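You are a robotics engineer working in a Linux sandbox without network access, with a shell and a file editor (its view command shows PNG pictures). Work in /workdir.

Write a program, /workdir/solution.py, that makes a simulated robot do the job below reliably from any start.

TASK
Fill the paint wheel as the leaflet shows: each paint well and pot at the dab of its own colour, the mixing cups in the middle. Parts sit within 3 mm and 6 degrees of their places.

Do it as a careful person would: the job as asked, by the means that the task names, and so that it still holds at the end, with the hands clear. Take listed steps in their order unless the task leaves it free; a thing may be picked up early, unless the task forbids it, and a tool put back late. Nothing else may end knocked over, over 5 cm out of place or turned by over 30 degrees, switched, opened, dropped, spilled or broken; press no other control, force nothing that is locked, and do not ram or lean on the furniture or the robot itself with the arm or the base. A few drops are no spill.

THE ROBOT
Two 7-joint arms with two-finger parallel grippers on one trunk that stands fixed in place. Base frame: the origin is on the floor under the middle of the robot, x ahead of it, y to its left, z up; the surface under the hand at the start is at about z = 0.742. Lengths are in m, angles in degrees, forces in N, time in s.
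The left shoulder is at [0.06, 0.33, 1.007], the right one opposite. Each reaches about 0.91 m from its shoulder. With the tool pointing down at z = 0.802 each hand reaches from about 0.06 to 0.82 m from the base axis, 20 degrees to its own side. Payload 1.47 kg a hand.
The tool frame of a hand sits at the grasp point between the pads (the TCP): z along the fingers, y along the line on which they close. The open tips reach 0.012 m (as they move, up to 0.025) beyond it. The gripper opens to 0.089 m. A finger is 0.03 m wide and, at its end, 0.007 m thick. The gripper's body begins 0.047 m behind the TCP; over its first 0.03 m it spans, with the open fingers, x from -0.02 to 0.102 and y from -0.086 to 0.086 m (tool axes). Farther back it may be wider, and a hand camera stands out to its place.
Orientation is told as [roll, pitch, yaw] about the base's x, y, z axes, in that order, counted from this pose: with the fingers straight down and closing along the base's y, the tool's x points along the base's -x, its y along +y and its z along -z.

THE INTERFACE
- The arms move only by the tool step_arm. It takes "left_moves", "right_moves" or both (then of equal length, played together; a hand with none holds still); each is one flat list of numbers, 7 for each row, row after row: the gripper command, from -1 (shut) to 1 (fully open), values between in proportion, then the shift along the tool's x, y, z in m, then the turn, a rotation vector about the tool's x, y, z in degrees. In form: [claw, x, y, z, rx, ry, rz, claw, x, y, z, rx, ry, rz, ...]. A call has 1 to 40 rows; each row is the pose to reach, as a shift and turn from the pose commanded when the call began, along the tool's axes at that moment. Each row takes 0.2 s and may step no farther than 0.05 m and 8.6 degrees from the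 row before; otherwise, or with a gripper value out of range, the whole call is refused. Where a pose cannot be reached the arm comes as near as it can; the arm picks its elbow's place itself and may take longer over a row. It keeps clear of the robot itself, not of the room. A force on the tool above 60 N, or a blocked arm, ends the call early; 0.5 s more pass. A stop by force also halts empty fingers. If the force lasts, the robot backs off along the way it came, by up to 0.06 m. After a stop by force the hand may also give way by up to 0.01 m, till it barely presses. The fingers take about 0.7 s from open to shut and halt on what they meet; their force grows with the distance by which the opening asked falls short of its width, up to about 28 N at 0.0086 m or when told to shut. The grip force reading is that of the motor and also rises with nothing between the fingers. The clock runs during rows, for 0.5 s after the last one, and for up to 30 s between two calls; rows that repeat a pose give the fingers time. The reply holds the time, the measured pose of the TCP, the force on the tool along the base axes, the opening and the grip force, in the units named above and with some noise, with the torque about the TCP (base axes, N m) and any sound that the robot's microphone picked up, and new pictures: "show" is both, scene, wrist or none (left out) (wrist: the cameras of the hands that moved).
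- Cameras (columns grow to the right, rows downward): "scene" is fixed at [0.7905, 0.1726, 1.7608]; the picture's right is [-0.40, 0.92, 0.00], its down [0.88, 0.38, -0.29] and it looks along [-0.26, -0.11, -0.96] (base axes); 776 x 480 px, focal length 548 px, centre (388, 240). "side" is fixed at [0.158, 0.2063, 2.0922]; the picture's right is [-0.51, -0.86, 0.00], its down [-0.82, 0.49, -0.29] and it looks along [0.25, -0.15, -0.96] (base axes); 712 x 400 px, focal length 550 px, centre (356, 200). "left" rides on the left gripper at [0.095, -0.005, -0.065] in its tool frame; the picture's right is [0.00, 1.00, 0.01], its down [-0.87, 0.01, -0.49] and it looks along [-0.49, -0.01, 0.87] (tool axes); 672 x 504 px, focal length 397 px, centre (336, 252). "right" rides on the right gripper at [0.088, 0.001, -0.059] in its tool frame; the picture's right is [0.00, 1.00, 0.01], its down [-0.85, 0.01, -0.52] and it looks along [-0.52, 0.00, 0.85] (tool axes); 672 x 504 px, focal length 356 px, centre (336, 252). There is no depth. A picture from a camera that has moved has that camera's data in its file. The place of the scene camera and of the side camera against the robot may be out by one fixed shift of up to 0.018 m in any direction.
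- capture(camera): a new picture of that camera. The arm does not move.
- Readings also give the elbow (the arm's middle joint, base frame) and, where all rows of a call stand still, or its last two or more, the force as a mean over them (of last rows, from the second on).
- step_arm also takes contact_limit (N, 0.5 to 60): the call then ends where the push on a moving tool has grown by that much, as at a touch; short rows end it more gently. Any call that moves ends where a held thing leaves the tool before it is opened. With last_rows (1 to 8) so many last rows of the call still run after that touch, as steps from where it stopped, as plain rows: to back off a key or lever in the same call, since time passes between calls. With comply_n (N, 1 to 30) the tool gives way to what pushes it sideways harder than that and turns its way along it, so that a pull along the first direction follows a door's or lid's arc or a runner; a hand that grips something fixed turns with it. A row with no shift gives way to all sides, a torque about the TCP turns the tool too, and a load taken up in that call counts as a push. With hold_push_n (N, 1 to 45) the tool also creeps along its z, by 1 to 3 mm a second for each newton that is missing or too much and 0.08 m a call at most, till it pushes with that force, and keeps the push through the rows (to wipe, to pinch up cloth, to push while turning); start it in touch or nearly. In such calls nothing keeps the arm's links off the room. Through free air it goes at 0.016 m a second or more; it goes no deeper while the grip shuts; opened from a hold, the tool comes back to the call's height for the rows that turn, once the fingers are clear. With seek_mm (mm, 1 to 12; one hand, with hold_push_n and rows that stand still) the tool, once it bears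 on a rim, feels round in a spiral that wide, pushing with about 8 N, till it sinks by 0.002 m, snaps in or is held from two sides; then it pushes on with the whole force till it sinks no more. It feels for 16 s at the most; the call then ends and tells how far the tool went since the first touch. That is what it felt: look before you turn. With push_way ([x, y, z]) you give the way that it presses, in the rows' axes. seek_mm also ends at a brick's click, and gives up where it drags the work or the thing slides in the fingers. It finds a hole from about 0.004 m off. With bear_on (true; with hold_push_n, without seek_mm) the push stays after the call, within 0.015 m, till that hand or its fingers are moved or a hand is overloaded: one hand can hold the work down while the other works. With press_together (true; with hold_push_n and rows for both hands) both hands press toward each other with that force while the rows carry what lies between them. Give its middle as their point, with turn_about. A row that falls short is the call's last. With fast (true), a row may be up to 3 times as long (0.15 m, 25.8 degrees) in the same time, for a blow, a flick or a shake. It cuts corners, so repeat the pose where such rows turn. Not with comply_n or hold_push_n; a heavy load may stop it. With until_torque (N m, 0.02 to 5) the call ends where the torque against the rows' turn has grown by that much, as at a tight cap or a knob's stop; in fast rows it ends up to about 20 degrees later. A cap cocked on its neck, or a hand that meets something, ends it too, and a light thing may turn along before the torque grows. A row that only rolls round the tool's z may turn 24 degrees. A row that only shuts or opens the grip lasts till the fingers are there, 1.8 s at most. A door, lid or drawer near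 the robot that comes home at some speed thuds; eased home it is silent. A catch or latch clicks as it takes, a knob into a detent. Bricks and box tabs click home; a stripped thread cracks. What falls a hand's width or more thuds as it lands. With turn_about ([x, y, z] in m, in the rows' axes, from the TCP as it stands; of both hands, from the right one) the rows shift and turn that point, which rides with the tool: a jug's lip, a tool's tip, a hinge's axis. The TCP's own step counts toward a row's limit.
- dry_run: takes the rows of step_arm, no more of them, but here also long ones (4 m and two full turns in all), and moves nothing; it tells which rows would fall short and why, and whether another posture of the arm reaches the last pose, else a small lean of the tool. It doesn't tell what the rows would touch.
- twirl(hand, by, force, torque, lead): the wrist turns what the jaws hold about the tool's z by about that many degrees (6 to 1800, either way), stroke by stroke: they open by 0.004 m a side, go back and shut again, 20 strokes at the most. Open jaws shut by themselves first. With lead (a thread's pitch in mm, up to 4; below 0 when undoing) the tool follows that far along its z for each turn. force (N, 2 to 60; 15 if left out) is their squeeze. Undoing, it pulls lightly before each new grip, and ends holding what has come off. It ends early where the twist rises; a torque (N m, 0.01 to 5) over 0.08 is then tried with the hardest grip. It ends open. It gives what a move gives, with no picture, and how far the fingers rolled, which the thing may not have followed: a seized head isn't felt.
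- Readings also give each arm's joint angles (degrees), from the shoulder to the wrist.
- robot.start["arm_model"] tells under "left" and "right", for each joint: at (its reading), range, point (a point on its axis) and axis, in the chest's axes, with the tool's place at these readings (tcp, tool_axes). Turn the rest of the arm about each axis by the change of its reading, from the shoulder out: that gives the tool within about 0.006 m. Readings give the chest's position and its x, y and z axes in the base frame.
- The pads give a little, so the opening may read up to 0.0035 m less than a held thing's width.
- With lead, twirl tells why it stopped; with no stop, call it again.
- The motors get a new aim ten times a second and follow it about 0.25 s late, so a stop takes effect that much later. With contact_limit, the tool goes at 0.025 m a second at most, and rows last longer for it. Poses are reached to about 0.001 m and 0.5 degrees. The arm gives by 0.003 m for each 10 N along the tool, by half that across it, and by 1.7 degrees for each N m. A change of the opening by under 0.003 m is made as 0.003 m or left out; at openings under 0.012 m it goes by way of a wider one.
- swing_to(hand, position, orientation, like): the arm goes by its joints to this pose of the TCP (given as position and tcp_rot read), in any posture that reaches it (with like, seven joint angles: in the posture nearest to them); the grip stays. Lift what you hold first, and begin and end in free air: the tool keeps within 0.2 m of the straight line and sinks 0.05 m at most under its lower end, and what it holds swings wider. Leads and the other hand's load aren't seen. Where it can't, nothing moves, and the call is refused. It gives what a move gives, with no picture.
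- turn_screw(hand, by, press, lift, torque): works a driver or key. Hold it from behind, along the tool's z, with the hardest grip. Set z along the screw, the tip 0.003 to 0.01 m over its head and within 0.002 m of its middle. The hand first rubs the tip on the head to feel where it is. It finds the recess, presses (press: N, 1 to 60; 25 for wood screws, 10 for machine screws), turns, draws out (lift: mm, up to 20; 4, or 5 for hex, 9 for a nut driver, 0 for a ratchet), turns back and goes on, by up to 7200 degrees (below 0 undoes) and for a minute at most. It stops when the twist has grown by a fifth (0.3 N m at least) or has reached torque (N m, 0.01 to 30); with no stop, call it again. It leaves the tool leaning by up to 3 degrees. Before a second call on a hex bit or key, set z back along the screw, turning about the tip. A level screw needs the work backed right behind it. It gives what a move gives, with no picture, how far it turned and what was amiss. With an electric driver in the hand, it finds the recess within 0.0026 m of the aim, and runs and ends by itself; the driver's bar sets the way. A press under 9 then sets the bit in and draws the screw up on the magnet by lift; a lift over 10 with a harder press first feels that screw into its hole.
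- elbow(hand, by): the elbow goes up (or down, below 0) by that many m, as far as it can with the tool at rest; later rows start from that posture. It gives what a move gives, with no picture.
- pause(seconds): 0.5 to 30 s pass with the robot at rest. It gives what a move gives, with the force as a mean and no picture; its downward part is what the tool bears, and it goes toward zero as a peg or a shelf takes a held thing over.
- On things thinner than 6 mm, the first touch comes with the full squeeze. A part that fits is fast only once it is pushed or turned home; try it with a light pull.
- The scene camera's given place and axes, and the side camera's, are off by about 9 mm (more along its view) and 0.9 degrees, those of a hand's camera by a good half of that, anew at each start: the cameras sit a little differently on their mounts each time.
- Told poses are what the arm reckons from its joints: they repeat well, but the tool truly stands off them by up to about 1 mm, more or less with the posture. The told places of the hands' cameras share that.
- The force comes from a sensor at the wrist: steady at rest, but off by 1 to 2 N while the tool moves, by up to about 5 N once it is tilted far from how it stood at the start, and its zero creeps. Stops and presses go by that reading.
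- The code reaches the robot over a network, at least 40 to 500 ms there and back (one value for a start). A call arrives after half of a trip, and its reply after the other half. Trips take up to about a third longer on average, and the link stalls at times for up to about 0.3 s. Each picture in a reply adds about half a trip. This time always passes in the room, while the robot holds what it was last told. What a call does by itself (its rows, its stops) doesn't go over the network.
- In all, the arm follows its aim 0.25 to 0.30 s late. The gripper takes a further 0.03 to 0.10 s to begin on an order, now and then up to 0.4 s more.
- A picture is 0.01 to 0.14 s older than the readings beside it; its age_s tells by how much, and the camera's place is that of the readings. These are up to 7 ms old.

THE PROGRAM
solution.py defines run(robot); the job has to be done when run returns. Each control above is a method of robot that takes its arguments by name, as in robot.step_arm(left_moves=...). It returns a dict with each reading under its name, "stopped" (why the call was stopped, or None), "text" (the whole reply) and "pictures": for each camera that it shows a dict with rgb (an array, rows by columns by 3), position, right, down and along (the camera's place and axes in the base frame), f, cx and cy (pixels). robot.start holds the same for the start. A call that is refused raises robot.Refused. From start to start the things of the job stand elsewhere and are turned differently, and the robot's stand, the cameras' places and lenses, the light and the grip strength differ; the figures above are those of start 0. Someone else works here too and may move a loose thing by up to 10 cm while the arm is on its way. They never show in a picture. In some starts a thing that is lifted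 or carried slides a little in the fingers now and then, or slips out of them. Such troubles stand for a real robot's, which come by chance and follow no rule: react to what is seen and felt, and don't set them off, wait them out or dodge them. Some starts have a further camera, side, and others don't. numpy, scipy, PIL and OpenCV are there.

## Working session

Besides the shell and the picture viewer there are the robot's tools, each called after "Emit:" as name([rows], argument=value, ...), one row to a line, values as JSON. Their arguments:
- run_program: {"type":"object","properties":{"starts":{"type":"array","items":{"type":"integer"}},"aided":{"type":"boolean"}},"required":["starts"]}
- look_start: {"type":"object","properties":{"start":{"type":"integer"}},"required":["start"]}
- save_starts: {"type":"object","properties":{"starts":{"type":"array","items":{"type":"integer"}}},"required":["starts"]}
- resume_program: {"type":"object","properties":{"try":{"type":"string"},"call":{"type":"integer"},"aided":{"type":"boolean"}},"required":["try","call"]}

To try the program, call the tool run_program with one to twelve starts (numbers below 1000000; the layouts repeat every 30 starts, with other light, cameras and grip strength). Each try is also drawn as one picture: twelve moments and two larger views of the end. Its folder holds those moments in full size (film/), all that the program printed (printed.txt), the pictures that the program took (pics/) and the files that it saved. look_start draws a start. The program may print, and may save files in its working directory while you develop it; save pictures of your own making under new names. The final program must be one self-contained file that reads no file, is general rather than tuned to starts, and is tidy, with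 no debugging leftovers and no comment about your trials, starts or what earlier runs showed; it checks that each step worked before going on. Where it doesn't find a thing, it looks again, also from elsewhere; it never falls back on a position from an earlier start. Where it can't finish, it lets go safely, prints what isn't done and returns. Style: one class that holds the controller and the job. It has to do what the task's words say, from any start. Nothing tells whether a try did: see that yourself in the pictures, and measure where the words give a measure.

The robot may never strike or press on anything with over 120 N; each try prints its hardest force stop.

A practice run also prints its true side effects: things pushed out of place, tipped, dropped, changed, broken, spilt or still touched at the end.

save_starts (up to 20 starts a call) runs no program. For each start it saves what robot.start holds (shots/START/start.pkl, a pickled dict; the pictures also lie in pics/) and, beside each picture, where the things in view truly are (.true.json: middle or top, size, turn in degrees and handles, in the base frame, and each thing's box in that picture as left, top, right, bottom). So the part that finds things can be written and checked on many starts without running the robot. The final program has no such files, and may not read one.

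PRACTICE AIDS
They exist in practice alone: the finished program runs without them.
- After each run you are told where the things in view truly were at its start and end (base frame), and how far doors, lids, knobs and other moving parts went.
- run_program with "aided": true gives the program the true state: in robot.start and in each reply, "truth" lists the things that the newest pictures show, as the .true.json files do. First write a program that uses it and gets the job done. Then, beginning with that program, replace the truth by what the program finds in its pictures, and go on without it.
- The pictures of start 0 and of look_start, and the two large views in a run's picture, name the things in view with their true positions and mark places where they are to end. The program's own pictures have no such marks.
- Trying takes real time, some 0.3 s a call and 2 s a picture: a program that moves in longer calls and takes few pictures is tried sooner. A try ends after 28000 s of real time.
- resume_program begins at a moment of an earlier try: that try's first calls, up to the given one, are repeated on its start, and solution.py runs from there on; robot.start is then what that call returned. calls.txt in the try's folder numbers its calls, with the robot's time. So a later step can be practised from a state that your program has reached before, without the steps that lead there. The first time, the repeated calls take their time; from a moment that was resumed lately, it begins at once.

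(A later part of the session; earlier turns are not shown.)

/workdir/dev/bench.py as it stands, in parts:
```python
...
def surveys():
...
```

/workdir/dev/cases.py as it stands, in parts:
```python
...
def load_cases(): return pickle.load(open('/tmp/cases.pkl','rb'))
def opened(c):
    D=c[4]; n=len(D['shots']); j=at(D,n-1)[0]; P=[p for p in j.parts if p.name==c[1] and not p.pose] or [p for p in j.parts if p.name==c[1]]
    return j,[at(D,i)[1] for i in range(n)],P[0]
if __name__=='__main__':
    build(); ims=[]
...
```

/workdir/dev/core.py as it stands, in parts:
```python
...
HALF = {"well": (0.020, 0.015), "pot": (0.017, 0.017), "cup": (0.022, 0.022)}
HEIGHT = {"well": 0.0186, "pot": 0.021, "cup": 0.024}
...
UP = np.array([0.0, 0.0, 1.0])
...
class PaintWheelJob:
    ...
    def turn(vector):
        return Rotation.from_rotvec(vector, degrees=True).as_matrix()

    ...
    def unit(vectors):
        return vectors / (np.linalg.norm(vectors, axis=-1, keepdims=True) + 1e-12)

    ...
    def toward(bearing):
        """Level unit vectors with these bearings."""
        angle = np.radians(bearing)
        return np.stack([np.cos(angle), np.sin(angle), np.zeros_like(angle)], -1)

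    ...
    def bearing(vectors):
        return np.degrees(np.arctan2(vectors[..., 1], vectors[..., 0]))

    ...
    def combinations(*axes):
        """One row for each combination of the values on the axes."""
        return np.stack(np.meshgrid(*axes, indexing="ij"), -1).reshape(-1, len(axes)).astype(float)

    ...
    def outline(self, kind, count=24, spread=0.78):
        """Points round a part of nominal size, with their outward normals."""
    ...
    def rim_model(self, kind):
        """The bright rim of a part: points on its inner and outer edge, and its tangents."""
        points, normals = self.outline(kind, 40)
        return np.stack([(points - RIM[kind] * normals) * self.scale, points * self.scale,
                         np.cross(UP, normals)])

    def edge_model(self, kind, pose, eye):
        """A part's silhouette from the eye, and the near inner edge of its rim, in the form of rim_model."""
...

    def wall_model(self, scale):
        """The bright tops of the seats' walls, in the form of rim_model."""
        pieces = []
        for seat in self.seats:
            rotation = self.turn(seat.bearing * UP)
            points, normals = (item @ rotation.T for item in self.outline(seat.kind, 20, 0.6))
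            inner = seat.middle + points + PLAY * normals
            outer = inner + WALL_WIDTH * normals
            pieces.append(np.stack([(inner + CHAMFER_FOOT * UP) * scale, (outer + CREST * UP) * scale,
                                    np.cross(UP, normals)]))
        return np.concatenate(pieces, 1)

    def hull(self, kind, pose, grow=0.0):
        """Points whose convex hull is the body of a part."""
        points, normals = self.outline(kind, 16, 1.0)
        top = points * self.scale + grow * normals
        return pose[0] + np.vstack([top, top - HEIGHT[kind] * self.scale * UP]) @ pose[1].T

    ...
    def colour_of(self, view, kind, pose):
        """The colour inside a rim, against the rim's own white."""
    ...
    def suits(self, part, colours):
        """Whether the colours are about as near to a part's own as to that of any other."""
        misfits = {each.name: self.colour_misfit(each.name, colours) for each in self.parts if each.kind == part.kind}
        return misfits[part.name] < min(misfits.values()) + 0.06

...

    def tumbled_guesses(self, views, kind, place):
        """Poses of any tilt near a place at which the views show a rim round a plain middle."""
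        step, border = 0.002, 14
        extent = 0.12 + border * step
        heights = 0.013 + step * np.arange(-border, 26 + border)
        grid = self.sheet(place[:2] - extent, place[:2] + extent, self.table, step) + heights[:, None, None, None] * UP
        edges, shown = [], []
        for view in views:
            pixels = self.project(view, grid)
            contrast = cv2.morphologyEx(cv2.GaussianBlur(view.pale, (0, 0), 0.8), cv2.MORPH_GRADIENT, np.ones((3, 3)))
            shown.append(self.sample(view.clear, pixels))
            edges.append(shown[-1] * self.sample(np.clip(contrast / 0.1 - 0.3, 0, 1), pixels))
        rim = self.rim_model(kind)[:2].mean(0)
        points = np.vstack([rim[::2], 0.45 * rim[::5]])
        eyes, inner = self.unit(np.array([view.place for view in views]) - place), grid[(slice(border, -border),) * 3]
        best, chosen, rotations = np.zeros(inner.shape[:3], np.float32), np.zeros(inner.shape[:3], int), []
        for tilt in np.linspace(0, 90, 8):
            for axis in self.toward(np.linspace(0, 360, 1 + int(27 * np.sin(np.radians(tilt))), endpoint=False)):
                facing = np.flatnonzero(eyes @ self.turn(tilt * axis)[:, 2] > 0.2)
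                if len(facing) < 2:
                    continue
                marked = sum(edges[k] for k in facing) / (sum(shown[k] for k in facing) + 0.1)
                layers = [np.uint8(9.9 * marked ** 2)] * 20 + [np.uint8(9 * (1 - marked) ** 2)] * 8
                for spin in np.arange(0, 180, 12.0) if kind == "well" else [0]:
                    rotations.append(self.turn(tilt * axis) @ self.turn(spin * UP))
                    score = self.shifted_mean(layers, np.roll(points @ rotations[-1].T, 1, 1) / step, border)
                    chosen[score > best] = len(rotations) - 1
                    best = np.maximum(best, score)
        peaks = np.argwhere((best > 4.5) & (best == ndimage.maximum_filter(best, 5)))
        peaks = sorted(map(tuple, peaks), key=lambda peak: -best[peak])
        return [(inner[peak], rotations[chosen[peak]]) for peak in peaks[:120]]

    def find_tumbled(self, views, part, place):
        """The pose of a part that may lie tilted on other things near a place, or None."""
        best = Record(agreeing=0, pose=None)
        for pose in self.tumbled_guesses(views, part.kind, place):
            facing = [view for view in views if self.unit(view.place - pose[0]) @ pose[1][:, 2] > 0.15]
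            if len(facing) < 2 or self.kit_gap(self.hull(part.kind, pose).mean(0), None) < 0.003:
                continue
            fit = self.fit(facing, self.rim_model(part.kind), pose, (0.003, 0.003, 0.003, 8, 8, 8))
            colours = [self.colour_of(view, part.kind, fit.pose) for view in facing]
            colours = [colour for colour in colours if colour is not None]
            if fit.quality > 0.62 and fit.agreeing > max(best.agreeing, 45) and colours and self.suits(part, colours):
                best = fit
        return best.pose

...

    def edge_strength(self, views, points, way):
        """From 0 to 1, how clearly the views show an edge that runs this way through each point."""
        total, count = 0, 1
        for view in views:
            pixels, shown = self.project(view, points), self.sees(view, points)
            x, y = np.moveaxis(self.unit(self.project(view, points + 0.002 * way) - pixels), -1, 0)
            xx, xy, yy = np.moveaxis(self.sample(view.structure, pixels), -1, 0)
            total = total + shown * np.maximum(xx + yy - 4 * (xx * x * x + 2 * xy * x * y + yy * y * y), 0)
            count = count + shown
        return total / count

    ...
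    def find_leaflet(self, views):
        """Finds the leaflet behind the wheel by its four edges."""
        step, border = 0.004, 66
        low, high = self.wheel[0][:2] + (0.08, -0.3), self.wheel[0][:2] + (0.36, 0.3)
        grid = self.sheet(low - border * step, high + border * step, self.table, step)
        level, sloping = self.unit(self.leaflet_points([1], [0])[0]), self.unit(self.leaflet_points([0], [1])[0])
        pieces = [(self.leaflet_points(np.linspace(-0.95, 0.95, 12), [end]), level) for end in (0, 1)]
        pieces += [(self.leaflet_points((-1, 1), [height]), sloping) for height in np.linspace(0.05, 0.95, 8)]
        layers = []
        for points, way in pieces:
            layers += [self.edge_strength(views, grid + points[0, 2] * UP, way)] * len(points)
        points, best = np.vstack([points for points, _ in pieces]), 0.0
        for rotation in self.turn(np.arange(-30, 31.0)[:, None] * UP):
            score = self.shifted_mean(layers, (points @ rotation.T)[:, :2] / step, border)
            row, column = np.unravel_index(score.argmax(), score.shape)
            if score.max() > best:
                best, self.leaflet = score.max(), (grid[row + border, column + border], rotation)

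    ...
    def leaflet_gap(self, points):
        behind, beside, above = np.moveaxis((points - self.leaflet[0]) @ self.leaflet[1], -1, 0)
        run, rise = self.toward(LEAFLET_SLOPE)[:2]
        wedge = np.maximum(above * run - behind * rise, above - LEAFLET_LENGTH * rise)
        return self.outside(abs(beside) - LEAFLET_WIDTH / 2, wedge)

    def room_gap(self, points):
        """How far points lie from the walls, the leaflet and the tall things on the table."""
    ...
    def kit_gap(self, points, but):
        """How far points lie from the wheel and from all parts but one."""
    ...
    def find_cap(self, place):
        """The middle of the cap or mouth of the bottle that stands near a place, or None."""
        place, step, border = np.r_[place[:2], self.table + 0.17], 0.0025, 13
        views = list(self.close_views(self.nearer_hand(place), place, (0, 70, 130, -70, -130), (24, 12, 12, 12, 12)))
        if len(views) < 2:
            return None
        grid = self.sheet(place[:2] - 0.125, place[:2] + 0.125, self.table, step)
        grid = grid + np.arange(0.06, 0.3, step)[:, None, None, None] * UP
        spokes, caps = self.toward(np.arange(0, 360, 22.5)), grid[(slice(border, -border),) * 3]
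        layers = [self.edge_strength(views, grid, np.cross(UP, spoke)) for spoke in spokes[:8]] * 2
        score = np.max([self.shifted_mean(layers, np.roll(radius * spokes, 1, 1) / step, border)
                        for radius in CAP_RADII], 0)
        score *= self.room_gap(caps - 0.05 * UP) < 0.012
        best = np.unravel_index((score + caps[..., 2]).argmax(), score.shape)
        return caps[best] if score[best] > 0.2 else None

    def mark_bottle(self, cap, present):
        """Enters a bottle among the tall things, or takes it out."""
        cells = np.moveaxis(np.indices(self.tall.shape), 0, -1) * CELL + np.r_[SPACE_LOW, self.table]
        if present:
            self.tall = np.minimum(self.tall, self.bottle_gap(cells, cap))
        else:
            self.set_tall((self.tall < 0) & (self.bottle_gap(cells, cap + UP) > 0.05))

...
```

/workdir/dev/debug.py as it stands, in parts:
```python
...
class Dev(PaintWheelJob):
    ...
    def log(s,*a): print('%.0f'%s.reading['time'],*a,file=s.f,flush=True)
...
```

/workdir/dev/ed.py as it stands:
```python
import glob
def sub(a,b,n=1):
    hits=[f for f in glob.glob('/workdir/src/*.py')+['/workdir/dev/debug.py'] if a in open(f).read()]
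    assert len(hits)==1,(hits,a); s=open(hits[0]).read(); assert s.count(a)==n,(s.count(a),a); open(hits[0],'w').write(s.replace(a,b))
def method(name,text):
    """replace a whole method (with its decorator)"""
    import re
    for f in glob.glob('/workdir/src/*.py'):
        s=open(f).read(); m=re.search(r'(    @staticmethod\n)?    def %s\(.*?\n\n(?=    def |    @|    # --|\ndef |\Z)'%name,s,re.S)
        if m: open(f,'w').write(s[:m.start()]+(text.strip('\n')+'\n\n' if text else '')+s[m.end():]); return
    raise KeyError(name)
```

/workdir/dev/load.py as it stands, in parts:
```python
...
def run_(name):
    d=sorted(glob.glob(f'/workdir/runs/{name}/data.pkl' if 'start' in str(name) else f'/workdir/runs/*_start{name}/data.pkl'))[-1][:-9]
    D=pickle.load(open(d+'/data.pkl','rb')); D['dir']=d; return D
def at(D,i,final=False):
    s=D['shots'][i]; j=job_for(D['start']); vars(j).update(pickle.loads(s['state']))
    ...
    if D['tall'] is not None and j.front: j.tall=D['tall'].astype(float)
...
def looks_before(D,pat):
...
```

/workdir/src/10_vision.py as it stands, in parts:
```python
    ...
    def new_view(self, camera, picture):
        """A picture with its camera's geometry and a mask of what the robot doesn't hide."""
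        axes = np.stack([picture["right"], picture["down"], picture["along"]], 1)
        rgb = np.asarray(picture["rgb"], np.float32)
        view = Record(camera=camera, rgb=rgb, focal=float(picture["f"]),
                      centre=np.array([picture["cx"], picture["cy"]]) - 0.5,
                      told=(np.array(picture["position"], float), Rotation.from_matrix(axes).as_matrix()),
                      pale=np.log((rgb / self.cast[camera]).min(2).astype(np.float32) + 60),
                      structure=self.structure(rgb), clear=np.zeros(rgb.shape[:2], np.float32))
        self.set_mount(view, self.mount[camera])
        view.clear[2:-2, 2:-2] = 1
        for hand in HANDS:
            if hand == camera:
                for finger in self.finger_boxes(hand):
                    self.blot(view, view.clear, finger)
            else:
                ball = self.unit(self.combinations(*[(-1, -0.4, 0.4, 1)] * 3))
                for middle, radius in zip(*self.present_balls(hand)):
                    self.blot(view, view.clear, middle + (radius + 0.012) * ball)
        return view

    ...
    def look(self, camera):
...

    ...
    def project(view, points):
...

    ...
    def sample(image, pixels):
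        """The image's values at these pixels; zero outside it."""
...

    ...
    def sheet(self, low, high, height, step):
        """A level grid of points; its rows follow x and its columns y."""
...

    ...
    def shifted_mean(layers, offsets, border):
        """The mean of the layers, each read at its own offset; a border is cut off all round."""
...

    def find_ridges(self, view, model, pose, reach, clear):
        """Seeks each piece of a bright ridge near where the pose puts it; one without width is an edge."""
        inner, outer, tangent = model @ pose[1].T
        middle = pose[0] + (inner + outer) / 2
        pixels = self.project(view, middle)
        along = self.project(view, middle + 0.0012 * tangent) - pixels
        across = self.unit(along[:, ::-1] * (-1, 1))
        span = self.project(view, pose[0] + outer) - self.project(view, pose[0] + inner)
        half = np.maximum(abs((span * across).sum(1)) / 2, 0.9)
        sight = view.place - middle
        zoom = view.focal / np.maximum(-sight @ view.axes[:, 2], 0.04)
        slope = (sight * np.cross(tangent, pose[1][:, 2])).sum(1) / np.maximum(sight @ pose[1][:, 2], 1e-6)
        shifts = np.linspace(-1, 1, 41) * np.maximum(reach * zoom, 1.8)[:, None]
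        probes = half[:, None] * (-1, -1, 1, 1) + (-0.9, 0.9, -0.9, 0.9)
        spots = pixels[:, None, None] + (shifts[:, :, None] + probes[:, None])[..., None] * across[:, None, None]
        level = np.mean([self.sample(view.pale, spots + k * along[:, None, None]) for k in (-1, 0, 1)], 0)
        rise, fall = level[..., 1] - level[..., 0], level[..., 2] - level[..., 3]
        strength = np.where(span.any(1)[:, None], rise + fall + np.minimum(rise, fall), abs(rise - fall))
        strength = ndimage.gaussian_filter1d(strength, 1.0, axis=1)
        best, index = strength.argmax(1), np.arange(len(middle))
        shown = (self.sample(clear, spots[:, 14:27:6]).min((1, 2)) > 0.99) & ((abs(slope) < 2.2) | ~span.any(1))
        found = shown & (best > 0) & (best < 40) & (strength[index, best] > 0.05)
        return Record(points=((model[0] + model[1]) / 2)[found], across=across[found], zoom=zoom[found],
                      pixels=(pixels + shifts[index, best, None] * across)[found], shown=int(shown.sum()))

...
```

```bash
cd /workdir/dev && cat > t26.py <<'E'
from cases import *
from multiprocessing import Pool
C=load_cases()
K=4; PL=8; FAC=.3; NZ=5; HP=0; S2=1.8; NMS=0; RIMW=1
exec(sys.argv[2] if len(sys.argv)>2 else '')
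def structure(rgb):
    logs = cv2.GaussianBlur(np.log(rgb + 30), (0, 0), 1.2)
    if HP: logs=logs-cv2.GaussianBlur(logs,(0,0),HP)
    across, down = cv2.Sobel(logs, -1, 1, 0), cv2.Sobel(logs, -1, 0, 1)
    tensor = cv2.GaussianBlur(np.stack([across ** 2, across * down, down ** 2], 2).sum(3), (0, 0), S2)
    trace = tensor[..., :1] + tensor[..., 2:]
    return tensor / (trace + NZ * np.percentile(trace, 30) + 1e-4+NMS*cv2.dilate(trace,np.ones((11,11)))[...,None])
def tensor(j,v,P):
    px=j.project(v,P); sh=j.sample(v.clear,px)
    xx,xy,yy=np.moveaxis(j.sample(structure(v.rgb)*v.clear[...,None],px),-1,0)
    ray=(P.reshape(-1,3).mean(0)-v.place)@v.axes; a,b=(v.axes[:,k]-ray[k]/ray[2]*v.axes[:,2] for k in (0,1))
    B=np.float32([np.outer(a,a),np.outer(a,b)+np.outer(b,a),np.outer(b,b)]).reshape(3,9)
    return np.stack([xx,xy,yy],-1)@B,sh
def guesses(j,views,kind,place):
    step,border=.0025,11; extent=.12+border*step
    heights=.013+step*np.arange(-border,19+border)
    grid=j.sheet(place[:2]-extent,place[:2]+extent,j.table,step)+heights[:,None,None,None]*UP
    T,S=zip(*[tensor(j,v,grid) for v in views])
    rim=j.rim_model(kind); tang=rim[2,::2]; rim=rim[:2].mean(0); points=np.vstack([rim[::2],.45*rim[::5]])
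    eyes,inner=j.unit(np.array([v.place for v in views])-place),grid[(slice(border,-border),)*3]; out=[]
    for tilt in np.linspace(0,90,8):
        best,chosen,rot=np.zeros(inner.shape[:3],np.float32),np.zeros(inner.shape[:3],int),[]
        for axis in j.toward(np.linspace(0,360,1+int(27*np.sin(np.radians(tilt))),endpoint=False)):
            facing=np.flatnonzero(eyes@j.turn(tilt*axis)[:,2]>FAC)
            if len(facing)<2: continue
            n=sum(S[k] for k in facing); M=sum(T[k] for k in facing)/(n+1)[...,None]; tr=M@np.float32(np.eye(3)).ravel()
            plain=n/(n+1)-tr*1.0
            for spin in np.arange(0,180,12.) if kind=='well' else [0]:
                R=j.turn(tilt*axis)@j.turn(spin*UP); rot.append(R); cache={}
                L=[]
                for d in tang@R.T:
                    W=np.float32(np.eye(3)-K*np.outer(d,d)).ravel(); key=tuple(W.round(3))
                    if key not in cache: cache[key]=np.maximum(M@W,0)
                    L.append(cache[key])
                off=np.roll(points@R.T,1,1)/step
                score=j.shifted_mean(L,off[:20],border)*(j.shifted_mean([plain]*8,off[20:],border))**RIMW
                chosen[score>best]=len(rot)-1; best=np.maximum(best,score)
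        peaks=np.argwhere((best>0.02)&(best==ndimage.maximum_filter(best,5)))
        out+=[(best[p],inner[p],rot[chosen[p]]) for p in map(tuple,peaks)]
    out.sort(key=lambda o:-o[0]); return out[:400]
TR={53:None,98:None}
def one(k):
    cv2.setNumThreads(1); c=C[k]; j,V,part=opened(c); t=c[3]; t0=time.time()
    G=[g for g in guesses(j,V,part.kind,c[2]) if j.kit_gap(j.hull(part.kind,g[1:]).mean(0),None)>.003 and j.leaflet_gap(g[1])>0]
    good=[np.linalg.norm(j.hull(part.kind,g[1:]).mean(0)-t['centre'])<.005 and abs(j.tilt(g[2])-min(t['tilt'],180-t['tilt']))<12 for g in G]
    i=good.index(True) if any(good) else -1; b=good.index(False)
    return '%d %s t%d n%d %.0fs rank %d %.2f bad %.2f t%d'%(k,c[1][:5],t['tilt'],len(V),time.time()-t0,i,G[i][0],G[b][0],j.tilt(G[b][2]))
if __name__=='__main__':
  with Pool() as p:
    for r in p.imap(one,eval(sys.argv[1])): print(r,flush=True)
E
OMP_NUM_THREADS=1 OPENBLAS_NUM_THREADS=1 timeout 570 python3 t26.py 21,24,32,39,43,47,51,62,68,70,72,77,84,88,90,91,95,100
```

```text
21 mint  t64 n3 3s rank -1 0.07 bad 0.24 t38
24 sap g t90 n7 13s rank -1 0.08 bad 0.15 t25
32 pale  t90 n7 12s rank 239 0.10 bad 0.14 t25
39 viole t90 n7 13s rank 1 0.15 bad 0.16 t0
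43 scarl t180 n8 13s rank 0 0.63 bad 0.56 t12
47 turqu t180 n8 14s rank 1 0.55 bad 0.57 t0
51 lamp  t90 n8 14s rank -1 0.07 bad 0.19 t25
62 scarl t90 n8 13s rank -1 0.10 bad 0.22 t25
68 viole t180 n8 12s rank 0 0.61 bad 0.53 t12
70 lamp  t53 n3 9s rank 0 0.35 bad 0.32 t38
72 umber t180 n8 15s rank 0 0.45 bad 0.37 t12
77 mint  t165 n8 5s rank 0 0.47 bad 0.35 t0
84 lemon t180 n8 14s rank 0 0.46 bad 0.38 t12
88 viole t180 n8 14s rank 0 0.51 bad 0.45 t12
90 lamp  t90 n8 14s rank 19 0.16 bad 0.36 t12
91 pale  t56 n3 9s rank 21 0.17 bad 0.39 t12
95 crims t90 n8 5s rank 79 0.11 bad 0.20 t51
100 lamp  t90 n8 15s rank -1 0.09 bad 0.20 t12
```

```bash
cd /workdir/dev && cat > t27.py <<'E'
from cases import *
from multiprocessing import Pool
C=load_cases()
K=4; NZ=5; HP=0; S2=1.8; S1=1.2; NMS=0; PW=1; VIS=.6; N=8; PN=.5
exec(sys.argv[2] if len(sys.argv)>2 else '')
def structure(rgb):
    logs = cv2.GaussianBlur(np.log(rgb + 30), (0, 0), S1)
    if HP: logs=logs-cv2.GaussianBlur(logs,(0,0),HP)
    across, down = cv2.Sobel(logs, -1, 1, 0), cv2.Sobel(logs, -1, 0, 1)
    tensor = cv2.GaussianBlur(np.stack([across ** 2, across * down, down ** 2], 2).sum(3), (0, 0), S2)
    trace = tensor[..., :1] + tensor[..., 2:]
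    return tensor / (trace + NZ * np.percentile(trace, 30) + 1e-4+NMS*cv2.dilate(trace,np.ones((11,11)))[...,None])
def tensor(j,v,P):
    px=j.project(v,P); sh=j.sample(v.clear,px)
    ray=(P.reshape(-1,3).mean(0)-v.place)@v.axes; a,b=(v.axes[:,k]-ray[k]/ray[2]*v.axes[:,2] for k in (0,1))
    B=np.float32([np.outer(a,a),np.outer(a,b)+np.outer(b,a),np.outer(b,b)]).reshape(3,9)
    return j.sample(structure(v.rgb)*v.clear[...,None],px)@B,sh
def body(j,kind):
    P,Nn=j.outline(kind,16,.7); h=HEIGHT[kind]/2
    E=[np.stack([P+s*h*UP,np.cross(UP,Nn),Nn,0*Nn+s*UP]) for s in (1,-1)]
    if kind=='well':
        c=j.combinations((-1,1),(-1,1),(-.6,0,.6)); E.append(np.stack([c*(*HALF[kind],h),0*c+UP,c*(1,0,0),c*(0,1,0)]))
    E=np.concatenate(E,1); E[0]*=j.scale
    P2,N2=j.outline(kind,16,.45)
    F=np.concatenate([np.stack([P2,N2])]+[np.stack([.45*P[::2]+s*h*UP,0*Nn[::2]+s*UP]) for s in (1,-1)],1); F[0]*=j.scale
    return E,F
def guesses(j,views,kind,place):
    step,border=.0025,12; extent=.12+border*step
    heights=.008+step*np.arange(-border,17+border)
    grid=j.sheet(place[:2]-extent,place[:2]+extent,j.table,step)+heights[:,None,None,None]*UP
    T,S=zip(*[tensor(j,v,grid) for v in views]); n=sum(S); M=sum(T)/(n+1)[...,None]
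    plain=np.uint8(np.clip(n/(n+1)-M@np.float32(np.eye(3)).ravel(),0,1)*250).astype(np.uint16)
    ways=np.array([j.turn(t*a)[:,2] for t in np.linspace(0,90,8) for a in j.toward(np.linspace(0,360,1+int(27*np.sin(np.radians(t))),endpoint=False))])
    L=[np.uint16(250*np.maximum(M@np.float32(np.eye(3)-K*np.outer(d,d)).ravel(),0)) for d in ways]
    E,F=body(j,kind)
    eyes,inner=j.unit(np.array([v.place for v in views])-place),grid[(slice(border,-border),)*3]
    best,chosen,rot=np.zeros(inner.shape[:3],np.float32),np.zeros(inner.shape[:3],int),[]
    for tilt in np.linspace(0,90,8):
        for axis in j.toward(np.linspace(0,360,1+int(27*np.sin(np.radians(tilt))),endpoint=False)):
            for spin in np.arange(0,180,15.) if kind=='well' else [0]:
                R=j.turn(tilt*axis)@j.turn((j.bearing(axis)+spin)*UP); rot.append(R); e=E@R.T; f=F@R.T
                e=e[:,((e[2:]@eyes.T).max(0)>0).mean(1)>VIS]; f=f[0,f[1,:,2]>PN]
                score=j.shifted_mean([L[k] for k in abs(e[1]@ways.T).argmax(1)],np.roll(e[0],1,1)/step,border)/250*(j.shifted_mean([plain]*len(f),np.roll(f,1,1)/step,border)/250)**PW
                chosen[score>best]=len(rot)-1; best=np.maximum(best,score)
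    best*=(j.kit_gap(inner,None)>.004)&(j.leaflet_gap(inner)>.006)
    peaks=np.argwhere((best>0.02)&(best==ndimage.maximum_filter(best,9)))
    return sorted([(best[p],inner[p],rot[chosen[p]]) for p in map(tuple,peaks)],key=lambda o:-o[0])
def one(k):
    cv2.setNumThreads(1); c=C[k]; j,V,part=opened(c); t=c[3]; t0=time.time()
    G=guesses(j,V[:N],part.kind,c[2])
    d=[np.linalg.norm(g[1]-t['centre']) for g in G]
    good=[x<.012 for x in d]
    i=good.index(True) if any(good) else -1; b=good.index(False)
    return '%d t%d %.0fs #%d %.2f d%.0f t%d /%.2f t%d'%(k,t['tilt'],time.time()-t0,i,G[i][0],d[i]*1000,j.tilt(G[i][2]),G[b][0],j.tilt(G[b][2]))
if __name__=='__main__':
  with Pool() as p: print(' | '.join(p.map(one,eval(sys.argv[1]))))
E
export OMP_NUM_THREADS=1 OPENBLAS_NUM_THREADS=1; for o in "" "HP=3;NMS=.1" "HP=3;NMS=.1;N=3"; do echo "$o"; python3 t27.py 21,24,32,39,43,47,51,62,68,70,72,77,84,88,90,91,95,100 "$o"; done
```

```text
21 t64 1s #5 0.21 d2 t64 /0.28 t64 | 24 t90 3s #0 0.26 d2 t90 /0.16 t77 | 32 t90 3s #0 0.35 d2 t90 /0.19 t90 | 39 t90 3s #0 0.36 d2 t90 /0.16 t89 | 43 t180 3s #0 0.37 d3 t0 /0.15 t25 | 47 t180 3s #0 0.33 d3 t12 /0.33 t0 | 51 t90 3s #0 0.31 d2 t90 /0.10 t64 | 62 t90 3s #0 0.34 d2 t90 /0.14 t77 | 68 t180 3s #0 0.38 d2 t0 /0.23 t38 | 70 t53 3s #2 0.18 d4 t25 /0.29 t12 | 72 t180 3s #0 0.29 d2 t0 /0.15 t64 | 77 t165 1s #0 0.40 d1 t12 /0.17 t25 | 84 t180 3s #0 0.36 d2 t0 /0.15 t77 | 88 t180 3s #0 0.36 d3 t0 /0.31 t12 | 90 t90 3s #0 0.32 d3 t90 /0.28 t12 | 91 t56 3s #40 0.11 d3 t12 /0.30 t25 | 95 t90 1s #1 0.25 d5 t77 /0.29 t90 | 100 t90 3s #0 0.31 d1 t90 /0.18 t77
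HP=3;NMS=.1
21 t64 1s #1 0.21 d2 t64 /0.22 t64 | 24 t90 3s #0 0.33 d2 t90 /0.13 t64 | 32 t90 3s #0 0.34 d2 t90 /0.15 t90 | 39 t90 3s #0 0.35 d2 t90 /0.13 t90 | 43 t180 3s #0 0.31 d3 t0 /0.11 t25 | 47 t180 3s #0 0.27 d3 t12 /0.25 t0 | 51 t90 3s #0 0.35 d2 t90 /0.10 t90 | 62 t90 3s #0 0.30 d2 t90 /0.13 t0 | 68 t180 3s #0 0.29 d2 t12 /0.19 t25 | 70 t53 3s #2 0.16 d1 t51 /0.21 t12 | 72 t180 3s #0 0.20 d2 t0 /0.11 t64 | 77 t165 1s #0 0.31 d1 t12 /0.14 t38 | 84 t180 3s #0 0.30 d2 t0 /0.16 t25 | 88 t180 3s #0 0.26 d1 t0 /0.23 t12 | 90 t90 3s #0 0.25 d3 t90 /0.22 t25 | 91 t56 3s #19 0.13 d1 t51 /0.22 t25 | 95 t90 1s #0 0.26 d1 t77 /0.25 t90 | 100 t90 4s #0 0.34 d1 t90 /0.16 t12
HP=3;NMS=.1;N=3
21 t64 1s #1 0.21 d2 t64 /0.22 t64 | 24 t90 3s #0 0.26 d2 t90 /0.13 t12 | 32 t90 3s #0 0.25 d2 t90 /0.14 t64 | 39 t90 3s #0 0.24 d3 t90 /0.13 t89 | 43 t180 3s #0 0.26 d3 t12 /0.16 t12 | 47 t180 3s #0 0.27 d3 t12 /0.25 t12 | 51 t90 3s #0 0.27 d2 t90 /0.12 t90 | 62 t90 3s #0 0.25 d3 t90 /0.16 t64 | 68 t180 3s #0 0.27 d1 t12 /0.18 t38 | 70 t53 3s #2 0.16 d1 t51 /0.21 t12 | 72 t180 3s #0 0.18 d2 t12 /0.15 t64 | 77 t165 1s #0 0.20 d1 t12 /0.14 t77 | 84 t180 3s #0 0.25 d2 t0 /0.20 t25 | 88 t180 3s #0 0.22 d3 t0 /0.20 t12 | 90 t90 3s #0 0.19 d2 t77 /0.18 t25 | 91 t56 3s #19 0.13 d1 t51 /0.22 t25 | 95 t90 1s #6 0.22 d1 t77 /0.24 t90 | 100 t90 3s #0 0.26 d1 t90 /0.17 t25
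```

```bash
cd /workdir/dev && python3 - <<'E'
from ed import *
sub('''    def wall_model(self, scale):''','''    def body_model(self, kind):
        """A part round its middle: edge points with their tangents and both normals; face points with normals."""
        (points, normals), half = self.outline(kind, 16, 0.7), np.r_[HALF[kind], HEIGHT[kind] / 2]
        ends = [np.tile(side * UP, (len(points), 1)) for side in (1, -1)]
        edges = [((points + half * end) * self.scale, np.cross(UP, normals), normals, end) for end in ends]
        faces = [((0.45 * points + half * end)[::2] * self.scale, end[::2]) for end in ends]
        faces.append((self.outline(kind, 16, 0.45)[0] * self.scale, normals))
        if kind == "well":
            posts = self.combinations((-1, 1), (-1, 1), (-0.6, 0, 0.6))
            edges.append((posts * half * self.scale, 0 * posts + UP, posts * (1, 0, 0), posts * (0, 1, 0)))
        return np.concatenate(edges, 1), np.concatenate(faces, 1)

    def upended(self, kind, pose):
        """The pose of a part that fills the same space with its top and bottom exchanged."""
        return pose[0] - HEIGHT[kind] * self.scale * pose[1][:, 2], pose[1] * (1, -1, -1)

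    def wall_model(self, scale):''')
method('tumbled_guesses','''    def tumbled_guesses(self, views, kind, place):
        """Poses of any tilt near a place at which the views show a part's edges round plain faces; the best first."""
        step, border = 0.0025, 12
        grid = self.sheet(place[:2] - 0.15, place[:2] + 0.15, self.table, step)
        grid = grid + np.arange(-0.022, 0.08, step)[:, None, None, None] * UP
        middles, field = grid[(slice(border, -border),) * 3], self.edge_field(views, grid)
        tilts = np.array([self.turn(bearing * UP) @ self.turn((tilt, 0, 0)) for tilt in np.linspace(0, 90, 8)
                          for bearing in np.arange(0, 359, 360 / (1 + int(27 * np.sin(np.radians(tilt)))))])
        layers = [self.edge_strength(field, way) for way in tilts[:, :, 2]]
        spins = self.turn(np.arange(0, 180 if kind == "well" else 1, 15.0)[:, None] * UP)
        rotations, body = (tilts[:, None] @ spins).reshape(-1, 3, 3), self.body_model(kind)
        eyes = self.unit(np.array([view.place for view in views]) - place)
        best, chosen = np.zeros(middles.shape[:3], np.float32), np.zeros(middles.shape[:3], int)
        for index, rotation in enumerate(rotations):
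            edges, faces = (item @ rotation.T for item in body)
            edges = edges[:, ((edges[2:] @ eyes.T).max(0) > 0).mean(1) > 0.6]
            faces = faces[0, faces[1, :, 2] > 0.5]
            score = (self.shifted_mean([layers[k] for k in abs(edges[1] @ tilts[:, :, 2].T).argmax(1)],
                                       np.roll(edges[0], 1, 1) / step, border)
                     * self.shifted_mean([field.plain] * len(faces), np.roll(faces, 1, 1) / step, border))
            chosen[score > best] = index
            best = np.maximum(best, score)
        best *= (self.kit_gap(middles, None) > 0.003) & (self.room_gap(middles + 0.03 * UP) > 0.005)
        peaks = map(tuple, np.argwhere((best > 0.05) & (best == ndimage.maximum_filter(best, 3))))
        return [Record(score=best[peak], pose=(middles[peak] + rotations[chosen[peak], :, 2] * HEIGHT[kind] / 2,
                                               rotations[chosen[peak]]))
                for peak in sorted(peaks, key=lambda peak: -best[peak])[:120]]
''')
method('find_tumbled','''    def facing(self, views, pose, least):
        """The views that look onto the top of a part, with at least this cosine."""
        return [view for view in views if self.unit(view.place - pose[0]) @ pose[1][:, 2] > least]

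    def colours_of(self, views, kind, pose):
        colours = [self.colour_of(view, kind, pose) for view in self.facing(views, pose, 0.4)]
        return [colour for colour in colours if colour is not None]

    def find_tumbled(self, views, part, place):
        """The pose of a part that may lie any way up near a place, by its rim or else its silhouette; or None."""
        guesses, slack = self.tumbled_guesses(views, part.kind, place), (0.003, 0.003, 0.003, 8, 8, 8)
        fits = [self.fit(self.facing(views, guess.pose, 0.15), self.rim_model(part.kind), guess.pose, slack)
                for guess in guesses if len(self.facing(views, guess.pose, 0.15)) > 1]
        for fit in sorted(fits, key=lambda fit: -fit.agreeing):
            colours = self.colours_of(views, part.kind, fit.pose)
            if fit.quality > 0.62 and fit.agreeing > 45 and colours and self.suits(part, colours):
                return fit.pose
        for pose in [guess.pose for guess in guesses if guess.score > 0.23]:
            for _ in range(2):
                pose = self.fit(views, [self.edge_model(part.kind, pose, view.place) for view in views], pose, slack).pose
            for face in pose, self.upended(part.kind, pose):
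                colours = self.colours_of(views, part.kind, face)
                if colours and np.median(colours, 0).min() > 0.87:
                    return self.upended(part.kind, face)
                if colours and self.suits(part, colours):
                    return face
        return None
''')
method('edge_strength','')
method('structure','')
sub('''    def find_ridges(self''','''    @staticmethod
    def structure(view):
        """A picture's structure tensor, scaled so that a clean edge has trace one."""
        logs = cv2.GaussianBlur(np.log(view.rgb + 30), (0, 0), 1.2)
        across, down = cv2.Sobel(logs, -1, 1, 0), cv2.Sobel(logs, -1, 0, 1)
        tensor = cv2.GaussianBlur(np.stack([across ** 2, across * down, down ** 2], 2).sum(3), (0, 0), 1.8)
        trace = tensor[..., :1] + tensor[..., 2:]
        return tensor * view.clear[..., None] / (trace + 5 * np.percentile(trace, 30) + 1e-4)

    def edge_field(self, views, points):
        """The views' mean structure tensor at points that lie close together, and how plain they look."""
        tensor, count = 0, 0
        for view in views:
            pixels = self.project(view, points)
            ray = (self.project(view, points.reshape(-1, 3).mean(0)) - view.centre) / view.focal
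            across, down = self.unit(view.axes.T[:2] - np.outer(ray, view.axes[:, 2]))
            terms = np.outer(across, across), 2 * np.outer(across, down), np.outer(down, down)
            tensor = tensor + self.sample(self.structure(view), pixels) @ np.float32(terms).reshape(3, 9)
            count = count + self.sample(view.clear, pixels)
        plain = np.maximum(count - tensor[..., ::4].sum(-1), 0)
        return Record(tensor=tensor / (count[..., None] + 1), plain=plain / (count + 1))

    @staticmethod
    def edge_strength(field, way):
        """From 0 to 1, how clearly a field has an edge that runs this way through each point."""
        return np.maximum(field.tensor @ np.float32(np.eye(3) - 4 * np.outer(way, way)).ravel(), 0)

    def find_ridges(self''')
sub("structure=self.structure(rgb), ","")
sub("self.edge_strength(views, grid + points[0, 2] * UP, way)","self.edge_strength(self.edge_field(views, grid + points[0, 2] * UP), way)")
sub('''        layers = [self.edge_strength(views, grid, np.cross(UP, spoke)) for spoke in spokes[:8]] * 2
''','''        field = self.edge_field(views, grid)
        layers = [self.edge_strength(field, np.cross(UP, spoke)) for spoke in spokes]
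''')
E
cat > t28.py <<'E'
from cases import *
from bench import patch
from multiprocessing import Pool
C=load_cases()
exec(sys.argv[2] if len(sys.argv)>2 else '')
def one(k):
    cv2.setNumThreads(1); c=C[k]; j,V,part=opened(c); t=c[3]; G=[]; part.pose=None; part.seat=None
    f=j.tumbled_guesses
    def g(*a): G[:]=f(*a); return G
    j.tumbled_guesses=g
    for n in sorted({min(3,len(V)),len(V)}):
        p=j.find_tumbled(V[:n],part,c[2])
        if p: break
    s='%d %s T%s n%d s%.2f '%(k,c[1][:4],t and t['tilt'],n,G[0].score if G else 0)
    if not p: return s+'NONE'+(' far' if t and abs(c[2]-t['centre'])[:2].max()>.12 else '')
    mid=j.hull(part.kind,p).mean(0)
    if t and np.linalg.norm(mid-t['centre'])<.0035 and abs(j.tilt(p[1])-t['tilt'])<5: return str(k)
    return s+'t%d '%j.tilt(p[1])+('d%.0f'%(1000*np.linalg.norm(mid-t['centre'])) if t else '')
with Pool() as p: print(' | '.join(p.map(one,eval(sys.argv[1]),1)))
E
cat > t29.py <<'E'
from bench import *
for st,j,V in surveys():
    old=j.leaflet; j.find_leaflet(V); print(st,((j.leaflet[0]-old[0])[:2]*1000).round(),round(j.bearing(j.leaflet[1][:,0])-j.bearing(old[1][:,0])),end='; ')
for st in 2,8:
    D=run_(st); L=open(D['dir']+'/log.txt').read()
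    for i,pl in zip(looks_before(D,'!! cap'),re.findall(r'!! cap (.*)\n\d+ \[(.*?)\]',L)):
        idx=[k for k in range(i-4,i+1) if D['shots'][k]['tag']=='close_views']; j=at(D,i)[0]; V=[at(D,k)[1] for k in idx]; P=np.array(pl[1].split(),float)
        if i>60: j.mark_bottle(P,True)
        j.close_views=lambda *a:V; r=j.find_cap(P); print(st,pl[0],r if r is None else r-j.table*UP)
E
export OMP_NUM_THREADS=1 OPENBLAS_NUM_THREADS=1; python3 t29.py;  timeout 500 python3 t28.py "range(101)"
```

```text
0 [4. 0.] 1; 3 [0. 4.] 0; 4 [0. 0.] -1; 5 [4. 0.] 0; 6 [0. 0.] 0; 7 [0. 0.] 0; 19 [4. 0.] -1; 20 [-4.  0.] 0; 11 [0. 0.] 0; 17 [0. 0.] 1; 2 [4. 0.] 0; 21 [0. 0.] 0; 8 [4. 4.] 0; 10 [-4.  0.] -1; 12 [ 4. -4.] 1; 13 [ 0. -4.] 2; 14 [ 0. -4.] 0; 15 [0. 0.] 0; 16 [0. 4.] 0; 18 [4. 0.] -1; 9 [4. 0.] 1; 2 [ 0.812 -0.297  0.223] [ 0.81  -0.296  0.223]
2 [ 0.852 -0.379  0.225] [ 0.85  -0.379  0.223]
8 [0.812 0.279 0.145] [0.812 0.279 0.145]
8 [0.81  0.417 0.145] [0.812 0.417 0.145]
0 lemo T0 n3 s0.17 NONE | 1 pale T15 n7 s0.17 NONE | 2 | 3 | 4 | 5 sap  T0 n3 s0.18 NONE | 6 mint T0 n3 s0.19 NONE | 7 | 8 | 9 | 10 oran T0 n3 s0.17 NONE | 11 | 12 | 13 ochr T0 n7 s0.19 NONE far | 14 turq T0 n3 s0.16 NONE | 15 oran T0 n3 s0.18 NONE | 16 rose T0 n3 s0.14 NONE | 17 mixi TNone n3 s0.12 NONE | 18 mixi TNone n3 s0.14 NONE | 19 | 20 ochr T0 n3 s0.21 NONE | 21 | 22 | 23 | 24 | 25 | 26 | 27 oran T0 n3 s0.17 NONE | 28 | 29 pale T0 n3 s0.17 NONE | 30 | 31 oran T0 n3 s0.15 NONE | 32 | 33 pale T90 n6 s0.14 NONE far | 34 pale T90 n7 s0.18 NONE far | 35 pale T90 n8 s0.11 NONE far | 36 pale T90 n6 s0.15 NONE far | 37 pale T90 n7 s0.10 NONE far | 38 pale T90 n5 s0.13 NONE far | 39 | 40 mixi TNone n7 s0.25 t88  | 41 | 42 | 43 | 44 | 45 ochr T0 n3 s0.22 NONE | 46 | 47 | 48 | 49 | 50 rose T0 n3 s0.18 NONE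 | 51 | 52 | 53 umbe TNone n8 s0.23 NONE | 54 sap  TNone n3 s0.18 t0  | 55 sand TNone n3 s0.29 t137  | 56 crim TNone n3 s0.28 t74  | 57 mint TNone n3 s0.21 NONE | 58 sky  TNone n3 s0.17 t24  | 59 mixi TNone n3 s0.17 NONE | 60 mixi TNone n3 s0.14 t0  | 61 umbe TNone n3 s0.32 t177  | 62 | 63 oran T0 n3 s0.21 NONE | 64 ochr T0 n3 s0.17 NONE | 65 | 66 turq T0 n3 s0.15 NONE | 67 | 68 | 69 | 70 lamp T53 n3 s0.29 t178 d120 | 71 | 72 | 73 | 74 | 75 sand TNone n3 s0.16 t0  | 76 crim TNone n3 s0.35 t172  | 77 mint T165 n3 s0.27 t14 d1 | 78 sky  T90 n8 s0.22 NONE far | 79 mixi TNone n3 s0.19 t0  | 80 mixi TNone n3 s0.20 t0  | 81 | 82 | 83 ochr T0 n3 s0.18 NONE | 84 | 85 | 86 | 87 ultr T37 n3 s0.19 NONE | 88 | 89 rose T16 n3 s0.24 t177 d106 | 90 lamp T90 n3 s0.28 t166 d159 | 91 pale T56 n3 s0.30 t14 d140 | 92 | 93 | 94 sand TNone n3 s0.27 t0  | 95 crim T90 n3 s0.31 t87 d147 | 96 | 97 sky  T90 n8 s0.20 NONE far | 98 mixi TNone n8 s0.25 t89  | 99 mixi TNone n8 s0.15 NONE | 100
```

```bash
cd /workdir/dev && cat > t30.py <<'E'
from cases import *
from bench import patch
from multiprocessing import Pool
C=load_cases()
exec(sys.argv[1])
def one(k):
    cv2.setNumThreads(1); c=C[k]; j,V,part=opened(c); t=c[3]; part.pose=None; part.seat=None
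    G=j.tumbled_guesses(V,part.kind,c[2]); d=[np.linalg.norm(j.hull(part.kind,g.pose).mean(0)-t['centre']) for g in G]
    good=[x<.005 for x in d]; i=good.index(True) if any(good) else -1; b=[g.score for g,x in zip(G,d) if x>.03]+[0]
    return '%d T%d #%d %.2f t%d /%.2f'%(k,t['tilt'],i,G[i].score,j.tilt(G[i].pose[1]),b[0])
with Pool() as p: print(' | '.join(p.map(one,(1,5,6,14,45,50,87,89,70,91,21,24,72,77,84),1)))
E
export OMP_NUM_THREADS=1 OPENBLAS_NUM_THREADS=1; for o in "" "patch('structure',('rgb + 30','rgb + 150'),('1e-4','2e-5'))" "patch('structure',('rgb + 30','rgb + 150'),('1e-4','2e-5+.1*cv2.dilate(trace,np.ones((11,11)))[...,None]'))" "patch('structure',('rgb + 30','rgb + 150'),('1e-4','2e-5'),('    across, down = ','    logs -= cv2.GaussianBlur(logs, (0, 0), 3); across, down = '))" ; do echo "$o"; python3 t30.py "$o"; done
```

```text
1 T15 #-1 0.12 t64 /0.17 | 5 T0 #-1 0.12 t77 /0.18 | 6 T0 #-1 0.10 t89 /0.19 | 14 T0 #-1 0.09 t64 /0.15 | 45 T0 #-1 0.11 t89 /0.22 | 50 T0 #-1 0.12 t12 /0.18 | 87 T37 #91 0.12 t77 /0.19 | 89 T16 #-1 0.11 t25 /0.24 | 70 T53 #5 0.18 t25 /0.29 | 91 T56 #-1 0.13 t89 /0.30 | 21 T64 #24 0.22 t64 /0.30 | 24 T90 #0 0.26 t89 /0.16 | 72 T180 #0 0.27 t0 /0.15 | 77 T165 #0 0.39 t12 /0.17 | 84 T180 #0 0.36 t0 /0.16
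patch('structure',('rgb + 30','rgb + 150'),('1e-4','2e-5'))
1 T15 #62 0.13 t12 /0.16 | 5 T0 #31 0.13 t12 /0.18 | 6 T0 #79 0.11 t12 /0.19 | 14 T0 #-1 0.09 t77 /0.15 | 45 T0 #95 0.11 t12 /0.22 | 50 T0 #-1 0.12 t77 /0.16 | 87 T37 #36 0.13 t77 /0.19 | 89 T16 #-1 0.11 t89 /0.23 | 70 T53 #1 0.21 t25 /0.28 | 91 T56 #-1 0.13 t77 /0.30 | 21 T64 #33 0.20 t64 /0.29 | 24 T90 #0 0.24 t89 /0.16 | 72 T180 #0 0.27 t0 /0.15 | 77 T165 #0 0.40 t12 /0.17 | 84 T180 #0 0.35 t0 /0.15
patch('structure',('rgb + 30','rgb + 150'),('1e-4','2e-5+.1*cv2.dilate(trace,np.ones((11,11)))[...,None]'))
1 T15 #1 0.18 t64 /0.16 | 5 T0 #0 0.20 t12 /0.15 | 6 T0 #0 0.19 t12 /0.17 | 14 T0 #1 0.17 t0 /0.13 | 45 T0 #4 0.14 t0 /0.16 | 50 T0 #2 0.14 t12 /0.16 | 87 T37 #0 0.21 t77 /0.17 | 89 T16 #4 0.14 t12 /0.19 | 70 T53 #3 0.17 t25 /0.24 | 91 T56 #29 0.13 t25 /0.24 | 21 T64 #0 0.24 t64 /0.22 | 24 T90 #0 0.31 t77 /0.15 | 72 T180 #0 0.20 t0 /0.12 | 77 T165 #0 0.33 t12 /0.15 | 84 T180 #0 0.29 t0 /0.12
patch('structure',('rgb + 30','rgb + 150'),('1e-4','2e-5'),('    across, down = ','    logs -= cv2.GaussianBlur(logs, (0, 0), 3); across, down = '))
1 T15 #-1 0.12 t64 /0.16 | 5 T0 #-1 0.12 t64 /0.16 | 6 T0 #-1 0.11 t64 /0.21 | 14 T0 #-1 0.09 t51 /0.15 | 45 T0 #105 0.12 t12 /0.18 | 50 T0 #-1 0.12 t89 /0.18 | 87 T37 #41 0.13 t64 /0.18 | 89 T16 #-1 0.12 t89 /0.25 | 70 T53 #15 0.17 t51 /0.25 | 91 T56 #-1 0.13 t77 /0.27 | 21 T64 #72 0.18 t77 /0.31 | 24 T90 #0 0.29 t89 /0.15 | 72 T180 #0 0.26 t12 /0.14 | 77 T165 #0 0.37 t12 /0.16 | 84 T180 #0 0.37 t0 /0.14
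```

```bash
cd /workdir/dev && python3 - <<'E'
from ed import *
sub('''        logs = cv2.GaussianBlur(np.log(view.rgb + 30), (0, 0), 1.2)
        across, down''','''        logs = cv2.GaussianBlur(np.log(view.rgb + 150), (0, 0), 1.2)
        across, down''')
sub('''        trace = tensor[..., :1] + tensor[..., 2:]
        return tensor * view.clear[..., None] / (trace + 5 * np.percentile(trace, 30) + 1e-4)''','''        trace = tensor[..., 0] + tensor[..., 2]
        noise = 5 * np.percentile(trace, 30) + 0.1 * cv2.dilate(trace, np.ones((11, 11))) + 2e-5
        return tensor * (view.clear / (trace + noise))[..., None]''')
sub('''            edges = edges[:, ((edges[2:] @ eyes.T).max(0) > 0).mean(1) > 0.6]
            faces = faces[0, faces[1, :, 2] > 0.5]
''','''            edges = edges[:, :16] if by_rim else edges[:, ((edges[2:] @ eyes.T).max(0) > 0).mean(1) > 0.6]
            faces = faces[0, :8] if by_rim else faces[0, faces[1, :, 2] > 0.5]
''')
sub("def tumbled_guesses(self, views, kind, place):","def tumbled_guesses(self, views, kind, place, by_rim=True):")
E
export OMP_NUM_THREADS=1 OPENBLAS_NUM_THREADS=1; for o in "" "patch('structure',('(11, 11)','(25, 25)'),('0.1 *','0.05 *'))" "patch('structure',('(11, 11)','(25, 25)'),('0.1 *','0.05 *'));patch('tumbled_guesses',('by_rim=True','by_rim=False'))" ; do echo "$o"; python3 t30.py "$o"; done
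```

```text
1 T15 #0 0.18 t12 /0.17 | 5 T0 #0 0.21 t12 /0.18 | 6 T0 #0 0.22 t0 /0.15 | 14 T0 #0 0.24 t12 /0.16 | 45 T0 #1 0.18 t0 /0.20 | 50 T0 #0 0.17 t12 /0.16 | 87 T37 #0 0.25 t38 /0.19 | 89 T16 #3 0.18 t25 /0.26 | 70 T53 #0 0.30 t64 /0.26 | 91 T56 #5 0.19 t51 /0.32 | 21 T64 #33 0.15 t77 /0.18 | 24 T90 #-1 0.14 t51 /0.17 | 72 T180 #0 0.27 t0 /0.16 | 77 T165 #0 0.35 t12 /0.19 | 84 T180 #0 0.35 t0 /0.17
patch('structure',('(11, 11)','(25, 25)'),('0.1 *','0.05 *'))
1 T15 #0 0.32 t12 /0.20 | 5 T0 #0 0.36 t12 /0.25 | 6 T0 #0 0.34 t0 /0.17 | 14 T0 #0 0.38 t12 /0.20 | 45 T0 #0 0.31 t0 /0.22 | 50 T0 #0 0.25 t12 /0.19 | 87 T37 #0 0.33 t38 /0.22 | 89 T16 #1 0.27 t25 /0.30 | 70 T53 #0 0.35 t51 /0.27 | 91 T56 #1 0.27 t51 /0.34 | 21 T64 #0 0.21 t77 /0.20 | 24 T90 #-1 0.14 t51 /0.19 | 72 T180 #0 0.28 t0 /0.17 | 77 T165 #0 0.36 t12 /0.20 | 84 T180 #0 0.37 t0 /0.19
patch('structure',('(11, 11)','(25, 25)'),('0.1 *','0.05 *'));patch('tumbled_guesses',('by_rim=True','by_rim=False'))
1 T15 #0 0.28 t12 /0.17 | 5 T0 #0 0.32 t12 /0.20 | 6 T0 #0 0.31 t12 /0.24 | 14 T0 #0 0.26 t0 /0.16 | 45 T0 #0 0.25 t12 /0.19 | 50 T0 #0 0.19 t12 /0.19 | 87 T37 #1 0.25 t38 /0.20 | 89 T16 #1 0.19 t25 /0.23 | 70 T53 #3 0.19 t51 /0.26 | 91 T56 #11 0.17 t51 /0.27 | 21 T64 #0 0.29 t64 /0.24 | 24 T90 #0 0.39 t77 /0.16 | 72 T180 #0 0.21 t0 /0.13 | 77 T165 #0 0.35 t12 /0.15 | 84 T180 #0 0.30 t0 /0.13
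```

```bash
cd /workdir/dev && python3 - <<'E'
from ed import *
sub("0.1 * cv2.dilate(trace, np.ones((11, 11)))","0.05 * cv2.dilate(trace, np.ones((25, 25)))")
sub("edges[:, :16] if by_rim else ","");sub("faces[0, :8] if by_rim else ","");sub(", by_rim=True","")
E
export OMP_NUM_THREADS=1 OPENBLAS_NUM_THREADS=1; python3 t29.py;  timeout 500 python3 t28.py "range(101)"
```

```text
0 [4. 0.] 2; 3 [0. 0.] 1; 4 [0. 0.] 0; 5 [4. 0.] 0; 6 [0. 0.] 1; 7 [0. 0.] 0; 19 [4. 0.] -1; 20 [-4.  0.] 0; 11 [0. 0.] 0; 17 [ 4. -4.] 1; 2 [0. 0.] 1; 21 [-4.  0.] 1; 8 [4. 4.] 0; 10 [0. 0.] 0; 12 [ 4. -4.] 1; 13 [ 0. -4.] 1; 14 [ 0. -4.] 0; 15 [4. 0.] 0; 16 [-4.  0.] 2; 18 [4. 0.] 0; 9 [4. 0.] 1; 2 [ 0.812 -0.297  0.223] [ 0.81  -0.296  0.223]
2 [ 0.852 -0.379  0.225] [ 0.853 -0.379  0.223]
8 [0.812 0.279 0.145] [0.812 0.279 0.145]
8 [0.81  0.417 0.145] [0.812 0.417 0.145]
0 lemo T0 n3 s0.19 NONE | 1 | 2 | 3 | 4 | 5 | 6 | 7 | 8 | 9 | 10 oran T0 n3 s0.26 t0 d4 | 11 | 12 | 13 ochr T0 n7 s0.15 NONE far | 14 | 15 | 16 | 17 mixi TNone n3 s0.23 t0  | 18 mixi TNone n3 s0.23 t0  | 19 | 20 | 21 | 22 | 23 | 24 sap  T90 n7 s0.39 t96 d1 | 25 | 26 | 27 | 28 | 29 | 30 | 31 | 32 | 33 pale T90 n6 s0.13 NONE far | 34 pale T90 n7 s0.17 NONE far | 35 pale T90 n8 s0.10 NONE far | 36 pale T90 n6 s0.15 NONE far | 37 pale T90 n7 s0.10 NONE far | 38 pale T90 n5 s0.15 NONE far | 39 | 40 mixi TNone n7 s0.30 t88  | 41 | 42 | 43 | 44 | 45 | 46 | 47 | 48 | 49 | 50 rose T0 n3 s0.19 NONE | 51 | 52 | 53 umbe TNone n8 s0.23 NONE | 54 sap  TNone n3 s0.31 t0  | 55 sand TNone n3 s0.25 t139  | 56 crim TNone n3 s0.27 t71  | 57 mint TNone n3 s0.24 t0  | 58 sky  TNone n3 s0.29 t24  | 59 mixi TNone n3 s0.21 t13  | 60 mixi TNone n3 s0.22 t0  | 61 umbe TNone n3 s0.33 t177  | 62 | 63 | 64 | 65 | 66 | 67 | 68 | 69 | 70 | 71 | 72 umbe T180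 n8 s0.21 NONE | 73 | 74 | 75 sand TNone n3 s0.26 t0  | 76 crim TNone n3 s0.32 t172  | 77 mint T165 n3 s0.24 t14 d1 | 78 sky  T90 n8 s0.23 NONE far | 79 mixi TNone n3 s0.30 t0  | 80 mixi TNone n3 s0.23 t0  | 81 | 82 | 83 | 84 | 85 | 86 | 87 | 88 | 89 | 90 lamp T90 n3 s0.24 t166 d159 | 91 | 92 | 93 | 94 sand TNone n3 s0.33 t0  | 95 crim T90 n3 s0.26 t85 d141 | 96 | 97 sky  T90 n8 s0.18 NONE far | 98 mixi TNone n8 s0.23 NONE | 99 mixi TNone n8 s0.16 NONE | 100
```

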